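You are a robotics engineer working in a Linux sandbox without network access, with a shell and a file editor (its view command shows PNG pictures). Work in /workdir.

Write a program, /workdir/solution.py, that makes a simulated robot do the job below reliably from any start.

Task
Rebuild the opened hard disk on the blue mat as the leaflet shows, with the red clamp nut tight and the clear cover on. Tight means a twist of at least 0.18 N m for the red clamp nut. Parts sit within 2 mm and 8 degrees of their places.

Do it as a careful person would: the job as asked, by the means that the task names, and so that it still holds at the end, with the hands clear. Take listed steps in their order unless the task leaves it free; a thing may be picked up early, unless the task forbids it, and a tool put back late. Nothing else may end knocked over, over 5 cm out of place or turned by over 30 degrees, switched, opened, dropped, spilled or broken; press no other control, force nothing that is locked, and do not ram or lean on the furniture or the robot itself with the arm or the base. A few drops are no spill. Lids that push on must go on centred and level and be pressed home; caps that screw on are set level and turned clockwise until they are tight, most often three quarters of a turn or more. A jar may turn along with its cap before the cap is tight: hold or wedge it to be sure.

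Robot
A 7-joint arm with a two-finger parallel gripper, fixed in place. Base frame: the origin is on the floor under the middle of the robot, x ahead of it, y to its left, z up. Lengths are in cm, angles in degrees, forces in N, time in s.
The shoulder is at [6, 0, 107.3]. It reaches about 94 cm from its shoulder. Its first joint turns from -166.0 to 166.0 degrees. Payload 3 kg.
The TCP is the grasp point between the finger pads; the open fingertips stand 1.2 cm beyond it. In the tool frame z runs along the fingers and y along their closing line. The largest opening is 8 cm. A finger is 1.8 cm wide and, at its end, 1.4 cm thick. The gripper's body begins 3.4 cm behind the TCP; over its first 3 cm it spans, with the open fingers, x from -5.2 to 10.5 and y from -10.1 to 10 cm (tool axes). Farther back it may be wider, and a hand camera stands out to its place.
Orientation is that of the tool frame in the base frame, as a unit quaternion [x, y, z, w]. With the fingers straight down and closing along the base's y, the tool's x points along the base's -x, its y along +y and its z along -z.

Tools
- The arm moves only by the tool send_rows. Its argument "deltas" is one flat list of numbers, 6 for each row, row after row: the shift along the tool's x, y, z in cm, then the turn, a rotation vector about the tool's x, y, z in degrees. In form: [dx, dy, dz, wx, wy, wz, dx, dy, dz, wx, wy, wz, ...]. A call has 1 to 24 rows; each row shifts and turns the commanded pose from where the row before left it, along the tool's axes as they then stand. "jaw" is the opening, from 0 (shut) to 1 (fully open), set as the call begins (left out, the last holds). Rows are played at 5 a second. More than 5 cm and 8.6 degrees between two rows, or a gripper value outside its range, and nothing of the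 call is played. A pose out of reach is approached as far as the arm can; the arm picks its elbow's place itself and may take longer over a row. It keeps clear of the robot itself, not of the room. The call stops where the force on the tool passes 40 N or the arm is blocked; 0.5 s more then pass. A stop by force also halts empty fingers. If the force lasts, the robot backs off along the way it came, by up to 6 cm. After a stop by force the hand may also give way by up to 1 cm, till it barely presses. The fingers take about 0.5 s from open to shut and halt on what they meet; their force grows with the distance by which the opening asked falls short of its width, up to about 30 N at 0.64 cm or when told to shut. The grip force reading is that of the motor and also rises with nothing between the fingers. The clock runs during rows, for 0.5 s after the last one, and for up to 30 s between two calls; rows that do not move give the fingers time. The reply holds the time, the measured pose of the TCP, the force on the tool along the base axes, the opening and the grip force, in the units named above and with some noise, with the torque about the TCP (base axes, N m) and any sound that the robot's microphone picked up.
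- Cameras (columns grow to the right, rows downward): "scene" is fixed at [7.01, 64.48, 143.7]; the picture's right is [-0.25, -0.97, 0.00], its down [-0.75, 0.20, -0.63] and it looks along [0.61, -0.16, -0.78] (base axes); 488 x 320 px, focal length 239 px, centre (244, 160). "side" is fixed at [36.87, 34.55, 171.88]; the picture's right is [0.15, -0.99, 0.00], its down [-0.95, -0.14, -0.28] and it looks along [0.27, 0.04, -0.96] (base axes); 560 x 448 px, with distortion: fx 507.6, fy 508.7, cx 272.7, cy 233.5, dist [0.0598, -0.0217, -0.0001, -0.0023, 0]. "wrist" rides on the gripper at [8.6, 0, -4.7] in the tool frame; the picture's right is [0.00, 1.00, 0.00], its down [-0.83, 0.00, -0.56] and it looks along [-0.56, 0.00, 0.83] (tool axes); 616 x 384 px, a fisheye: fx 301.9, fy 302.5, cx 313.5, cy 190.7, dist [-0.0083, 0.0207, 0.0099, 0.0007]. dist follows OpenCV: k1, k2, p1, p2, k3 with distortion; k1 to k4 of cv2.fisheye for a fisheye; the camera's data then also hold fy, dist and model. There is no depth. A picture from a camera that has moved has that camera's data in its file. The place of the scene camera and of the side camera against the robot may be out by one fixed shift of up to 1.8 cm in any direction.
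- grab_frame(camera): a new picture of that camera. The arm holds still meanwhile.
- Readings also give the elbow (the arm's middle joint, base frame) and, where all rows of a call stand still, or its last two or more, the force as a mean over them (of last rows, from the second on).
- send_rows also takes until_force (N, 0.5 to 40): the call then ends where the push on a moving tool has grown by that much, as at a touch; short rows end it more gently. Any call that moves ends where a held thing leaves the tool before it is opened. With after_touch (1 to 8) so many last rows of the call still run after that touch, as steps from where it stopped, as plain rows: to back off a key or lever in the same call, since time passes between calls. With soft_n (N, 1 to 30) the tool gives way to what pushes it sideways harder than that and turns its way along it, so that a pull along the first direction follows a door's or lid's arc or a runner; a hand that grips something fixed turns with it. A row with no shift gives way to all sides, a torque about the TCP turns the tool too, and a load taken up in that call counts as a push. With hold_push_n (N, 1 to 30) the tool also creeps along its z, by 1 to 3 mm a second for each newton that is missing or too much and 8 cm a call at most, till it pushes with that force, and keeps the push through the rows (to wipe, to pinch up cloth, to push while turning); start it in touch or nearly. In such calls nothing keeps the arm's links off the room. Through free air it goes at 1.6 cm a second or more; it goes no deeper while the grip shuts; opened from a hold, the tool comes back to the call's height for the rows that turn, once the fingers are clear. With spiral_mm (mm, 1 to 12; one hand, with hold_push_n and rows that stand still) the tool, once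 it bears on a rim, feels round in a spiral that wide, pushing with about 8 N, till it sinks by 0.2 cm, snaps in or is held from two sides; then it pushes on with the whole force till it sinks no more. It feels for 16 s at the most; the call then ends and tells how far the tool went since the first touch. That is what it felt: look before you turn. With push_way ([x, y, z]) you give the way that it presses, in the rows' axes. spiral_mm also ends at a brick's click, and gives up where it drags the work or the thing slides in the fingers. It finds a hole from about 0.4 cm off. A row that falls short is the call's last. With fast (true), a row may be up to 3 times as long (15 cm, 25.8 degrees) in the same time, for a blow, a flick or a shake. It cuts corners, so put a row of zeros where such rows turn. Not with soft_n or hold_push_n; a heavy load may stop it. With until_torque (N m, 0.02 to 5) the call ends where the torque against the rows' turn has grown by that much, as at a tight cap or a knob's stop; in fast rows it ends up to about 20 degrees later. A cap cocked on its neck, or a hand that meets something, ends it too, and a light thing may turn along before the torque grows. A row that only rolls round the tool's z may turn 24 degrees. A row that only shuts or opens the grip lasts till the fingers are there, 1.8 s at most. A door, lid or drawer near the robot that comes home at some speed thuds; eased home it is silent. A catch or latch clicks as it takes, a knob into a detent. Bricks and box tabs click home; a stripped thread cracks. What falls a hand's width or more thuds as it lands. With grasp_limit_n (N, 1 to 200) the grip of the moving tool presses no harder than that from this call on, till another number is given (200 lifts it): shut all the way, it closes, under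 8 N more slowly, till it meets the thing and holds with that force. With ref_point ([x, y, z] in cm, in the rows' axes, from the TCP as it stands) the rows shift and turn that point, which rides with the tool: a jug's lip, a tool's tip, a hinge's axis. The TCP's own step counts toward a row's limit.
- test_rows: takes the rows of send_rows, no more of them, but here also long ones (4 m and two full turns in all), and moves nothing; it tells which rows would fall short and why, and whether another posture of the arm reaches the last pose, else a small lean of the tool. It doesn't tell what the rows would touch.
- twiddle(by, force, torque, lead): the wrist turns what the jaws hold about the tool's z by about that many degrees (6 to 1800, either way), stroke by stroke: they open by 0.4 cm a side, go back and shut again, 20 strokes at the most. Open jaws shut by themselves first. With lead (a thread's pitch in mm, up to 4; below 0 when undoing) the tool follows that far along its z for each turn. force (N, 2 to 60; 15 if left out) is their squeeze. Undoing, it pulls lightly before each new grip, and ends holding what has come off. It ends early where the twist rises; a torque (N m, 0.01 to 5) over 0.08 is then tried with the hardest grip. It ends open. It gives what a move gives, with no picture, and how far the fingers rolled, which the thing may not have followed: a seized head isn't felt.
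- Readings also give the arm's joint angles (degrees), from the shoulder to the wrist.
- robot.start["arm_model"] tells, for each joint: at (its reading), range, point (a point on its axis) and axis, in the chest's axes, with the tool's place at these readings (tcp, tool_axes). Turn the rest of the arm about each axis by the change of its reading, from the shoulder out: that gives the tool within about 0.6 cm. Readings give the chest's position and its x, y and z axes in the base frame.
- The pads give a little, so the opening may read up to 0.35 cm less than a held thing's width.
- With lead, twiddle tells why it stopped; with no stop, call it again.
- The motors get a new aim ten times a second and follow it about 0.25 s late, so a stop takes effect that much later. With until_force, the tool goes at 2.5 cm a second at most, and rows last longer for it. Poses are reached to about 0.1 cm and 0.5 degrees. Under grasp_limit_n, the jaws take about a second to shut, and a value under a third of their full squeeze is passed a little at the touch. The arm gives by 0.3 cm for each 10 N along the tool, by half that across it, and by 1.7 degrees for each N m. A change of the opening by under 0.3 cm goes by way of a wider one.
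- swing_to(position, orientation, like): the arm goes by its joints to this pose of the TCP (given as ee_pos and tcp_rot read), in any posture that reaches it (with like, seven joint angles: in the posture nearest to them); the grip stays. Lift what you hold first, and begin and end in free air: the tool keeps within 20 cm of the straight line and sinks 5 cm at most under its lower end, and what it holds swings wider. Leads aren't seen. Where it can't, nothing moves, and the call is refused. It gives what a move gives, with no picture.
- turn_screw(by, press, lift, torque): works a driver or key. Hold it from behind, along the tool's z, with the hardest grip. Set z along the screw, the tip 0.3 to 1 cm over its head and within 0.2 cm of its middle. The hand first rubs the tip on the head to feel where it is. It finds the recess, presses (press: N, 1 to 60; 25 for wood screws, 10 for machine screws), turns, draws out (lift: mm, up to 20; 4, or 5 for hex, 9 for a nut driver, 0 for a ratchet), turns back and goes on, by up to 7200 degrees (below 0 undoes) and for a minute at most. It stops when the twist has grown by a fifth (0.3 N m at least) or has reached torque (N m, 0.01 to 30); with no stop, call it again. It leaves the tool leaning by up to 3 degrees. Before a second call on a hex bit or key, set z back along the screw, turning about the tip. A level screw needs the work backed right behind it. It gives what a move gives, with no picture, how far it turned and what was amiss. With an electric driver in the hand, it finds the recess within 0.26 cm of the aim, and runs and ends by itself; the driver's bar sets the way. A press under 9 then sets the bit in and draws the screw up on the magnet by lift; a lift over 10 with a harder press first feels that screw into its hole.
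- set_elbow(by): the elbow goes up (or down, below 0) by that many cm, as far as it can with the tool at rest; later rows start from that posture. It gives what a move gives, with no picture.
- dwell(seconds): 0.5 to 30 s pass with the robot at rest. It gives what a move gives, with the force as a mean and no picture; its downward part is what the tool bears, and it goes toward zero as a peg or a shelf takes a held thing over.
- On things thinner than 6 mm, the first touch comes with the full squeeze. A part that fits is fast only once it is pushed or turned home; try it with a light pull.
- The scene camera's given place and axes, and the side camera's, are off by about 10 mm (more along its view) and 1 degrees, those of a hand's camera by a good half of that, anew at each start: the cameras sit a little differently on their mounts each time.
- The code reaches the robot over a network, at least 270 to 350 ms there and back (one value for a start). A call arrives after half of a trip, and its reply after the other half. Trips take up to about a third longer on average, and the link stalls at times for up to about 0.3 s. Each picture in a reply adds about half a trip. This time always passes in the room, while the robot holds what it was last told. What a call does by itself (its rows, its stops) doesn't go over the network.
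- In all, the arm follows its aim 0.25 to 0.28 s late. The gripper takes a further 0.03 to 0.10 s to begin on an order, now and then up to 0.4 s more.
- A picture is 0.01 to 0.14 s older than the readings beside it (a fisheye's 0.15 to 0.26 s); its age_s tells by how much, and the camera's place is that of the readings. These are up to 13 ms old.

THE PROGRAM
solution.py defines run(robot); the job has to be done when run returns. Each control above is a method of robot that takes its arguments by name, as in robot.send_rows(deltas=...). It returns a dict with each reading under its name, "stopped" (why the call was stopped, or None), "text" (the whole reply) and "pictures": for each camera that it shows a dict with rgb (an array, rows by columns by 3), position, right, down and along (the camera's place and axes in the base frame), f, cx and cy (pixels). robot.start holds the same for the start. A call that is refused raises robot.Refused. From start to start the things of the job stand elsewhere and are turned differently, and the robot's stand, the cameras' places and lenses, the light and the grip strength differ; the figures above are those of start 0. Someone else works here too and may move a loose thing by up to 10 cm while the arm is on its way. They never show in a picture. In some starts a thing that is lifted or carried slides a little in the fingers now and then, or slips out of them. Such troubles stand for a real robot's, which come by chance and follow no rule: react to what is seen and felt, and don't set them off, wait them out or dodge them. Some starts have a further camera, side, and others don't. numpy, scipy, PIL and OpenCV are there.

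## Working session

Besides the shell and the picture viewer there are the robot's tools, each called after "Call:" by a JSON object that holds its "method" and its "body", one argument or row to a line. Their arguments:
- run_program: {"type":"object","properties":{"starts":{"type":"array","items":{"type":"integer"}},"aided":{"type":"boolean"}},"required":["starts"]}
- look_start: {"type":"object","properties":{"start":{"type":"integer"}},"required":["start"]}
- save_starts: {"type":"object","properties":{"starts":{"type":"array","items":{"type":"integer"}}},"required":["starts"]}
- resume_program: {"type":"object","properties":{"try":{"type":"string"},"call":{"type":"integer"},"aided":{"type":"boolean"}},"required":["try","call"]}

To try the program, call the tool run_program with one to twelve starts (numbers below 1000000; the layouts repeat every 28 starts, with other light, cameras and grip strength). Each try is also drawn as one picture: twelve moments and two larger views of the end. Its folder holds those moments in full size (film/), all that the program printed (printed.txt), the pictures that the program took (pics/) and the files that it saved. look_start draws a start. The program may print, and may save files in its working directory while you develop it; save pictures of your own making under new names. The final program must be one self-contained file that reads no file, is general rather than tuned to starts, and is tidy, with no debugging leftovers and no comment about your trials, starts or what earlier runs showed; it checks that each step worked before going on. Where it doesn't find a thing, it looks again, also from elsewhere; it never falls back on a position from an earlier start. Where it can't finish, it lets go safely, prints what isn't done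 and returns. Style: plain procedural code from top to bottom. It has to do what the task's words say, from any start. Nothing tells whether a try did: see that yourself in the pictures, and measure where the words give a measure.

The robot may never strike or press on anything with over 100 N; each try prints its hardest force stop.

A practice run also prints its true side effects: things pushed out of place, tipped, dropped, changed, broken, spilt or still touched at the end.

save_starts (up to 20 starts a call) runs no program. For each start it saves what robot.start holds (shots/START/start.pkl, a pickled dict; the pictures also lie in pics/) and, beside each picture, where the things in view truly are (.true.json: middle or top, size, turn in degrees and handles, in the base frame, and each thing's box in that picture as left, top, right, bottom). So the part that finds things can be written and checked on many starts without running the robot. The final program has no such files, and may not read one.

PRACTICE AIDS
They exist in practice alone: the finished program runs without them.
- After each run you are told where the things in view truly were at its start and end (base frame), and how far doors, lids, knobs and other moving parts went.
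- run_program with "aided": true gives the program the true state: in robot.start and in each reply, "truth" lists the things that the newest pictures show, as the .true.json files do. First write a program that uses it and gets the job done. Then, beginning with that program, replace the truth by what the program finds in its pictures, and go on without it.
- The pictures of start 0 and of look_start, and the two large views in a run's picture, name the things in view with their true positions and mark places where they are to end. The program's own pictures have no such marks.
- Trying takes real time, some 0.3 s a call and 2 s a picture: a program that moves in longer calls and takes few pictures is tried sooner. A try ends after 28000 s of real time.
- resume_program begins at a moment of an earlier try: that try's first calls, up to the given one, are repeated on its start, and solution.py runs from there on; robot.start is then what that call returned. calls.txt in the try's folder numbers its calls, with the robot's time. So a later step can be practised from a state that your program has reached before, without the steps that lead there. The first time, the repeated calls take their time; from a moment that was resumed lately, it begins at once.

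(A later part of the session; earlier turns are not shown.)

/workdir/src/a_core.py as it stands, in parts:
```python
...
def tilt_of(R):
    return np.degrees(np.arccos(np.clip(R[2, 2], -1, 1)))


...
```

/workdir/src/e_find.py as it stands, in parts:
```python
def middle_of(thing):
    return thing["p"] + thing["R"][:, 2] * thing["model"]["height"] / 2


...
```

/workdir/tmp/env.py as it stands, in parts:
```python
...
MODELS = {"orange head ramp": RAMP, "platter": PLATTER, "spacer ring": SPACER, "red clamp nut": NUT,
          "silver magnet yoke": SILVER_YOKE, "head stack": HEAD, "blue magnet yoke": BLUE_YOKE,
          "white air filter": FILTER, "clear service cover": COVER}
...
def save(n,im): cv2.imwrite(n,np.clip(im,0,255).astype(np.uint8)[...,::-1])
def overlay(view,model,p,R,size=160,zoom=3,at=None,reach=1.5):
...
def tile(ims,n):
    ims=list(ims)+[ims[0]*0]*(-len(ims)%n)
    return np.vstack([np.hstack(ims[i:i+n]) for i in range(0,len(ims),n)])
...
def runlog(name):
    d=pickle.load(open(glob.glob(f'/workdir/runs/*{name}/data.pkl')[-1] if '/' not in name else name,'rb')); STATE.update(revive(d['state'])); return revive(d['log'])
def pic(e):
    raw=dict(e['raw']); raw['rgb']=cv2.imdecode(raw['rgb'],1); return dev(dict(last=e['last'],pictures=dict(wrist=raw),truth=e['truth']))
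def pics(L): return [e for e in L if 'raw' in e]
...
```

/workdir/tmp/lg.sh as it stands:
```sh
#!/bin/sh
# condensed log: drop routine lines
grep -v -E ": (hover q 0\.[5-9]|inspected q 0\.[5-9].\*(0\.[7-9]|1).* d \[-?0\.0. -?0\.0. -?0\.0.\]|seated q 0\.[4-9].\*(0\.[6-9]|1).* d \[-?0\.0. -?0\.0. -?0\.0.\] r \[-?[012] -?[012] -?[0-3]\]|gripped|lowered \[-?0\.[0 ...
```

```bash
cd /workdir; for s in 145 147 148 150; do echo == $s; tmp/lg.sh 018_start$s 190; done
```

```text
== 145
57 #28 p13 None: found 11 
119 #45 p18 orange r: DROPPED f 0.68 tip 22 
128 #51 p21 orange r: inspected q 0.01*0.00 TRUE [2.5 8.9 1.1] z 76.8 tilt 90/0 d [-0.04 -1.67 -0.70] r [-0 -0 -18] 
149 #63 p27 orange r: searched 12 
208 #77 p34 orange r: all round q 0.67*0.98 TRUE [0.1 0.1 0.1] z 76.8 tilt 90/90 d [0.76 1.31 -0.02] r [-180 -0 1] 
208 #77 p34 orange r: no plan  
== 147
123 #45 p18 orange r: DROPPED f 0.99 tip 38 
133 #51 p21 orange r: inspected q 0.03*0.00 TRUE [-1.5 -1.3 -1.0] z 75.9 tilt 90/0 d [-0.13 -1.27 0.54] r [-0 -0 -179] 
155 #63 p27 orange r: searched 12 
211 #78 p34 orange r: all round q 0.75*0.98 TRUE [-0.0 0.0 0.1] z 75.9 tilt 90/90 d [-0.03 -0.01 -0.03] r [-0 0 -0] 
211 #78 p34 orange r: plan orang MOVE 0.6(0.0 0.0 0.6) w1.0 L0.00 lean 0/0 tilt 90 
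234 #87 p37 orange r: carried still 0.74 slid 0.74 n 23 [0.00 0.00 -0.03] TRUE [0.04 -0.09 -0.13] tilt -1
259 #102 p40 orange r: inspected q 0.85*1.00 TRUE [-0.1 0.1 0.1] z 75.9 tilt 90/90 d [0.17 -0.05 0.02] r [1 0 0] 
277 #110 p44 orange r: all round q 0.82*0.98 TRUE [-0.0 0.1 0.1] z 75.9 tilt 90/90 d [0.15 -0.04 0.02] r [1 -0 0] 
277 #110 p44 orange r: plan orang MOVE -12.8(4.5 1.3 0.4) w1.0 L0.00 lean 15/49 tilt 26 
306 #120 p46 orange r: short [-0.16 0.18 5.30] [96.7, 31.1, -24.5, 145.1, 1.4, -32.8, -120.1] out of reach, approached as far as the arm can: row 8 (row 8: joint 6 at its end (1 is at the sh
308 #121 p46 orange r: short [-0.20 0.21 5.30] [97.0, 31.2, -24.9, 145.0, 0.8, -32.9, -121.0] out of reach, approached as far as the arm can: row 2 (row 2: joint 6 at its end (1 is at the sh
313 #124 p46 orange r: swung [61.9, 7.5, -1.3, 148.0, -5.2, -24.5, -176.9] 
315 #125 p46 orange r: short [5.45 -0.60 15.03] [65.3, 16.0, -1.4, 148.1, -0.4, -32.6, -179.2] out of reach, approached as far as the arm can: row 3 (row 3: joint 6 at its end (1 is at the s
318 #127 p46 orange r: short [4.29 -0.28 14.66] [75.4, 16.7, -10.1, 148.3, -0.4, -33.0, -176.4] out of reach, approached as far as the arm can: row 2 (row 2: joint 6 at its end (1 is at the 
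319 #128 p46 orange r: short [4.11 -0.18 14.14] [75.6, 17.3, -9.9, 148.1, -0.1, -32.8, -176.3] out of reach, approached as far as the arm can: row 1 (row 1: joint 6 at its end (1 is at the s
323 #131 p46 orange r: swung [69.3, 7.7, -10.0, 147.7, -9.8, -24.6, -172.8] 
324 #132 p46 orange r: short [5.33 -0.53 14.94] [68.4, 16.2, -4.6, 148.1, -1.1, -32.7, -177.7] out of reach, approached as far as the arm can: row 3 (row 3: joint 6 at its end (1 is at the s
327 #134 p47 orange r: carried still 0.40 slid 0.65 n 35 [-0.00 -0.00 -0.81] TRUE [-0.01 -0.01 -0.09] tilt 1
   #135  row 10: the held thing left the tool at [30.0, 50.84, 94.07]
361 #141 p47 orange r: lowered [4.72 0.03 6.12]
377 #149 p50 orange r: inspected q 0.00*0.00 TRUE [6.6 1.6 -0.1] z 75.9 tilt 90/0 d [-1.09 -0.95 -0.19] r [-4 26 -17] 
397 #161 p56 orange r: searched 12 
457 #176 p63 orange r: all round q 0.76*0.97 TRUE [-0.1 0.1 0.0] z 75.9 tilt 90/90 d [0.01 -0.00 -0.01] r [1 -0 0] 
457 #176 p63 orange r: plan orang MOVE -12.0(4.7 1.0 2.2) w1.0 L0.30 lean 10/53 tilt 25 
483 #186 p66 orange r: carried still 0.46 slid 0.48 n 33 [0.01 0.01 -0.18] TRUE [0.07 -0.06 -0.05] tilt -0
488 #189 p66 orange r: lowered [0.07 0.16 0.27]
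501 #194 p66 orange r: swung [58.3, 9.1, 3.9, 119.3, -1.0, 51.6, -177.3] 
512 #200 p69 orange r: inspected q 0.90*1.00 d [0.04 0.02 -0.31] r [-0 26 -1] 
531 #209 p72 orange r: carried still 0.73 slid 0.73 n 34 [0.00 0.00 0.00] TRUE [0.02 -0.11 -0.13] tilt -0
588 #236 p80 platter: carried still 0.80 slid 0.78 n 57 [-0.00 -0.00 -0.00] TRUE [-0.07 -0.11 -0.13] tilt 1
   #242  row 9: FORCE at [28.72, 70.24, 79.12]
597 #242 p80 platter: lowered [0.01 0.01 1.40]
642 #266 p88 spacer r: carried still 0.79 slid 0.78 n 36 [-0.00 0.00 -0.00] TRUE [-0.06 -0.09 -0.10] tilt -0
692 #292 p96 platter: carried still 0.80 slid 0.82 n 58 [-0.00 -0.00 0.00] TRUE [-0.01 -0.08 -0.12] tilt 1
747 #321 p103 spacer r: DROPPED f 0.64 tip 17 
761 #328 p106 spacer r: inspected q 0.07*0.18 TRUE [1.7 0.4 -1.3] z 75.9 tilt 157/0 d [1.24 -0.72 1.35] r [0 0 -0] 
781 #340 p112 spacer r: searched 12 
803 #346 p115 spacer r: no plan  
== 148
96 #34 p16 orange r: plan head  MOVE 0.1(0.0 0.1 0.0) w1.6 L0.00 lean 2/0 tilt 0 
113 #43 p19 orange r: carried still 0.86 slid 0.86 n 62 [-0.00 0.01 -0.00] TRUE [-0.12 0.04 -0.19] tilt 1
148 #63 p25 orange r: inspected q 0.62*0.67 TRUE [-2.6 6.7 -0.0] z 75.9 tilt 0/0 d [0.00 -0.01 0.04] r [0 0 -1] 
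170 #75 p31 orange r: searched 11 
219 #87 p37 orange r: searched 12 
284 #106 p42 orange r: DROPPED f 0.71 tip 31 
295 #112 p45 orange r: inspected q 0.05*0.00 TRUE [0.8 -6.5 1.3] z 77.0 tilt 180/0 d [-0.01 -1.88 -0.70] r [0 -0 -18] 
321 #124 p51 orange r: searched 12 
364 #130 p54 orange r: inspected q 0.44*0.86 TRUE [-0.1 0.1 -0.1] z 77.0 tilt 180/160 d [0.54 0.07 1.43] r [-7 179 15] 
390 #139 p58 orange r: all round q 0.46*1.00 TRUE [-0.1 0.1 -0.1] z 77.0 tilt 180/20 d [0.06 0.24 0.03] r [4 -0 5] 
419 #152 p64 orange r: searched 11 
468 #164 p70 orange r: searched 12 
531 #179 p77 orange r: all round q 0.84*1.00 TRUE [0.1 0.1 0.0] z 77.0 tilt 180/180 d [-0.01 0.02 -0.05] r [0 0 -1] 
531 #179 p77 orange r: plan orang MOVE -12.7(5.4 0.5 1.9) w1.4 L0.15 lean 19/44 tilt 116 
559 #189 p80 orange r: carried still 0.73 slid 0.78 n 17 [-0.01 -0.01 -0.15] TRUE [-0.03 0.05 0.06] tilt -0
583 #200 p80 orange r: swung [71.5, -19.7, -31.5, 149.6, -13.6, 48.1, -189.4] 
593 #206 p83 orange r: inspected q 0.76*1.00 TRUE [0.0 0.1 0.1] z 75.7 tilt 90/90 d [-0.25 1.10 -0.62] r [154 -0 -1] 
614 #215 p87 orange r: all round q 0.76*1.00 TRUE [0.0 0.1 0.1] z 75.7 tilt 90/90 d [0.08 -0.35 -0.63] r [-26 0 -0] 
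614 #215 p87 orange r: plan orang MOVE -8.1(4.8 1.5 5.3) w1.4 L0.70 lean 10/53 tilt 25 
640 #225 p89 orange r: short [0.05 -0.03 2.08] [-63.0, 98.8, 58.4, 150.6, -164.0, 43.3, -124.3] out of reach, approached as far as the arm can: row 11 (row 11: joint 2, 5 at its end (1 is at
641 #226 p89 orange r: short [0.16 -0.07 1.99] [-63.0, 98.7, 58.3, 150.1, -163.9, 42.1, -124.4] out of reach, approached as far as the arm can: row 3 (row 3: joint 2, 5 at its end (1 is at t
647 #229 p89 orange r: swung [-83.0, 70.7, 91.5, 163.3, -125.5, 26.5, -127.1] 
650 #230 p89 orange r: short [0.17 0.03 2.25] [-62.9, 98.8, 58.7, 150.4, -163.5, 42.9, -124.6] out of reach, approached as far as the arm can: row 10 (row 10: joint 2, 5 at its end (1 is at 
654 #232 p89 orange r: short [0.07 0.17 2.24] [-62.6, 98.8, 58.7, 150.5, -164.0, 43.4, -124.1] out of reach, approached as far as the arm can: row 4 (row 4: joint 2, 5 at its end (1 is at th
656 #233 p89 orange r: short [-0.01 -0.06 2.08] [-63.1, 98.7, 58.3, 150.5, -163.8, 42.7, -124.7] out of reach, approached as far as the arm can: row 3 (row 3: joint 2, 5 at its end (1 is at 
661 #236 p89 orange r: swung [-83.0, 70.9, 91.8, 163.4, -125.9, 27.1, -126.7] 
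664 #237 p89 orange r: short [0.03 0.21 1.95] [-62.4, 98.8, 58.4, 149.9, -164.0, 42.4, -123.9] out of reach, approached as far as the arm can: row 10 (row 10: joint 2, 5 at its end (1 is at 
666 #239 p90 orange r: carried still 0.90 slid 0.90 n 28 [0.03 0.02 -0.07] TRUE [0.10 0.07 -0.01] tilt -0
673 #241 p90 orange r: lowered [0.33 -0.12 1.59]
683 #246 p90 orange r: swung [-82.1, 69.5, 91.9, 162.3, -121.2, 25.8, -129.8] 
694 #252 p93 orange r: inspected q 0.90*1.00 d [0.33 -0.01 -0.24] r [-26 -1 -4] 
715 #262 p96 orange r: carried still 0.67 slid 0.66 n 10 [0.00 -0.00 -0.01] TRUE [-0.05 0.08 -0.21] tilt 1
780 #292 p103 platter: DROPPED f 0.74 tip 5 
790 #298 p106 platter: inspected q 0.13*0.60 TRUE [5.4 -1.8 -1.0] z 76.5 tilt 23/0 d [-1.09 -0.64 1.80] r [0 -0 0] 
811 #310 p112 platter: searched 12 
863 #326 p118 platter: carried still 0.88 slid 0.88 n 61 [-0.00 0.00 -0.00] TRUE [-0.04 -0.07 -0.10] tilt -0
913 #352 p126 spacer r: carried still 0.82 slid 0.85 n 36 [-0.00 0.00 -0.00] TRUE [-0.04 -0.06 -0.07] tilt -0
962 #377 p134 platter: carried still 0.68 slid 0.65 n 61 [-0.00 0.00 -0.00] TRUE [-0.00 -0.06 -0.13] tilt -0
1012 #404 p142 spacer r: carried still 0.83 slid 0.81 n 37 [0.00 0.00 -0.00] TRUE [-0.06 -0.05 -0.10] tilt -0
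1061 #430 p150 platter: carried still 0.74 slid 0.74 n 59 [-0.00 0.00 -0.00] TRUE [-0.08 -0.02 -0.12] tilt 1
1108 #457 p158 red clam: carried still 0.85 slid 0.82 n 35 [-0.01 0.00 -0.00] TRUE [-0.11 -0.06 -0.06] tilt -0
1227 #476 p160 red clam: twiddle [0.01 0.02 -0.30] TIGHT
1234 #481 p162 red clam: seated q 0.81*1.00 d [0.00 0.01 -0.34] r [0 0 -0] 
1275 #500 p167 silver y: DROPPED f 0.96 tip 18 
1285 #506 p170 silver y: inspected q 0.45*0.55 TRUE [-0.3 5.3 2.3] z 77.9 tilt 29/165 d [-0.41 1.35 0.49] r [-165 -1 -8] 
1306 #518 p176 silver y: searched 12 
1335 #524 p179 silver y: inspected q 0.50*0.56 TRUE [-3.5 2.0 2.2] z 77.9 tilt 29/158 d [0.07 0.34 0.32] r [22 0 -0] 
1357 #536 p185 silver y: searched 11 
1406 #548 p191 silver y: searched 12 
1450 #554 p194 silver y: inspected q 0.38*0.78 TRUE [1.5 5.3 1.6] z 77.9 tilt 29/126 d [1.31 -0.33 0.39] r [166 -5 7] 
== 150
123 #45 p19 orange r: carried still 0.92 slid 0.92 n 42 [-0.00 -0.00 -0.00] TRUE [0.06 0.09 -0.13] tilt -0
132 #51 p19 orange r: lowered [0.07 0.05 0.20]
177 #72 p27 platter: carried still 0.83 slid 0.83 n 56 [-0.00 0.00 0.00] TRUE [-0.00 -0.02 -0.08] tilt -0
224 #96 p35 spacer r: carried still 0.88 slid 0.89 n 41 [-0.00 0.00 0.01] TRUE [0.06 -0.05 -0.14] tilt -0
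278 #122 p42 platter: DROPPED f 0.20 tip 8 
288 #128 p45 platter: inspected q 0.24*1.00 TRUE [0.0 -4.6 -1.6] z 75.9 tilt 0/24 d [0.00 -0.10 1.83] r [-15 19 1] 
307 #140 p51 platter: searched 12 
   #152  row 2: FORCE at [79.83, 13.05, 77.03]
355 #157 p57 platter: carried still 0.45 slid 0.47 n 60 [0.01 0.01 -0.07] TRUE [0.07 -0.03 0.00] tilt 3
404 #184 p65 spacer r: carried still 0.85 slid 0.85 n 40 [0.00 -0.00 0.01] TRUE [0.06 -0.09 -0.06] tilt -0
457 #211 p73 platter: carried still 0.78 slid 0.79 n 59 [-0.00 0.01 -0.02] TRUE [0.08 0.07 -0.13] tilt -0
510 #238 p80 red clam: DROPPED f 0.47 tip 16 
519 #244 p83 red clam: inspected q 0.01*0.00 TRUE [5.2 -3.1 1.2] z 76.4 tilt 38/0 d [1.17 -1.36 -0.81] r [0 0 0] 
543 #257 p89 red clam: searched 12 
578 #272 p95 red clam: carried still 0.85 slid 0.85 n 25 [0.00 -0.00 -0.00] TRUE [-0.06 -0.08 -0.05] tilt 3
585 #276 p95 red clam: lowered [0.03 -0.01 0.30]
693 #289 p97 red clam: twiddle [0.04 0.09 -0.15] TIGHT
701 #294 p99 red clam: seated q 0.85*1.00 d [-0.01 0.04 -0.25] r [0 0 -0] 
739 #312 p104 silver y: DROPPED f 0.79 tip 18 
749 #318 p107 silver y: inspected q 0.25*0.32 TRUE [3.1 3.6 0.0] z 77.0 tilt 126/180 d [-1.42 1.03 1.83] r [180 -0 0] 
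769 #330 p113 silver y: searched 12 
797 #336 p116 silver y: inspected q 0.37*1.00 TRUE [-17.7 16.0 0.5] z 77.0 tilt 126/161 d [0.04 -0.30 1.79] r [-168 8 -14] 
797 #336 p116 silver y: no plan  
```

```bash
cd /workdir; cat > tmp/t31.py <<'E'
exec(open('/workdir/tmp/env.py').read())
TR={v['name']:k for k,v in MODELS.items()}
def last_views(run,name,n=3,back=0):
    L=runlog(run); P=pics(L); P=P[:len(P)-back]; t=[t for t in P[-1]['truth'] if t['name']==TR[name]] or [t for p in P[::-1] for t in p['truth'] if t['name']==TR[name]][:1]
    return L,P,t
if __name__=='__main__':
  ims=[]
  for run,name,c,idx in (('018_start145','orange ramp',[56.7,40.6,76.8],(-7,-6,-5,-2)),('018_start147','spacer ring',[21.6,69.6,75.9],(-3,-2,-1,-10)),('018_start150','silver yoke',[79.1,-13,77],(-12,-11,-10,-6))):
    L=runlog(run); P=pics(L)
    th=[e for e in L if e.get('tag')=='no plan'][-1]; th=[x for x in th['loose'] if x['model']['name']==name][-1]; print(name,middle_of(th),tilt_of(th['R']),th['support'],th['colour'])
    for i in idx: ims.append(overlay(pic(P[i]),th['model'],th['p'],th['R'],190,2,at=np.array(c)))
  save('tmp/a.png',tile(ims,4))
E
python3 tmp/t31.py
```

```text
orange ramp [56.64 40.46 76.73] 89.9999988204226 0.6680641704176864 0.98131233
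spacer ring [21.6  69.57 75.88] 24.316164790267234 0.8216277253394034 1.0
silver yoke [ 96.82 -29.03  76.51] 160.81899314351762 0.37306504850802213 0.99896497
```

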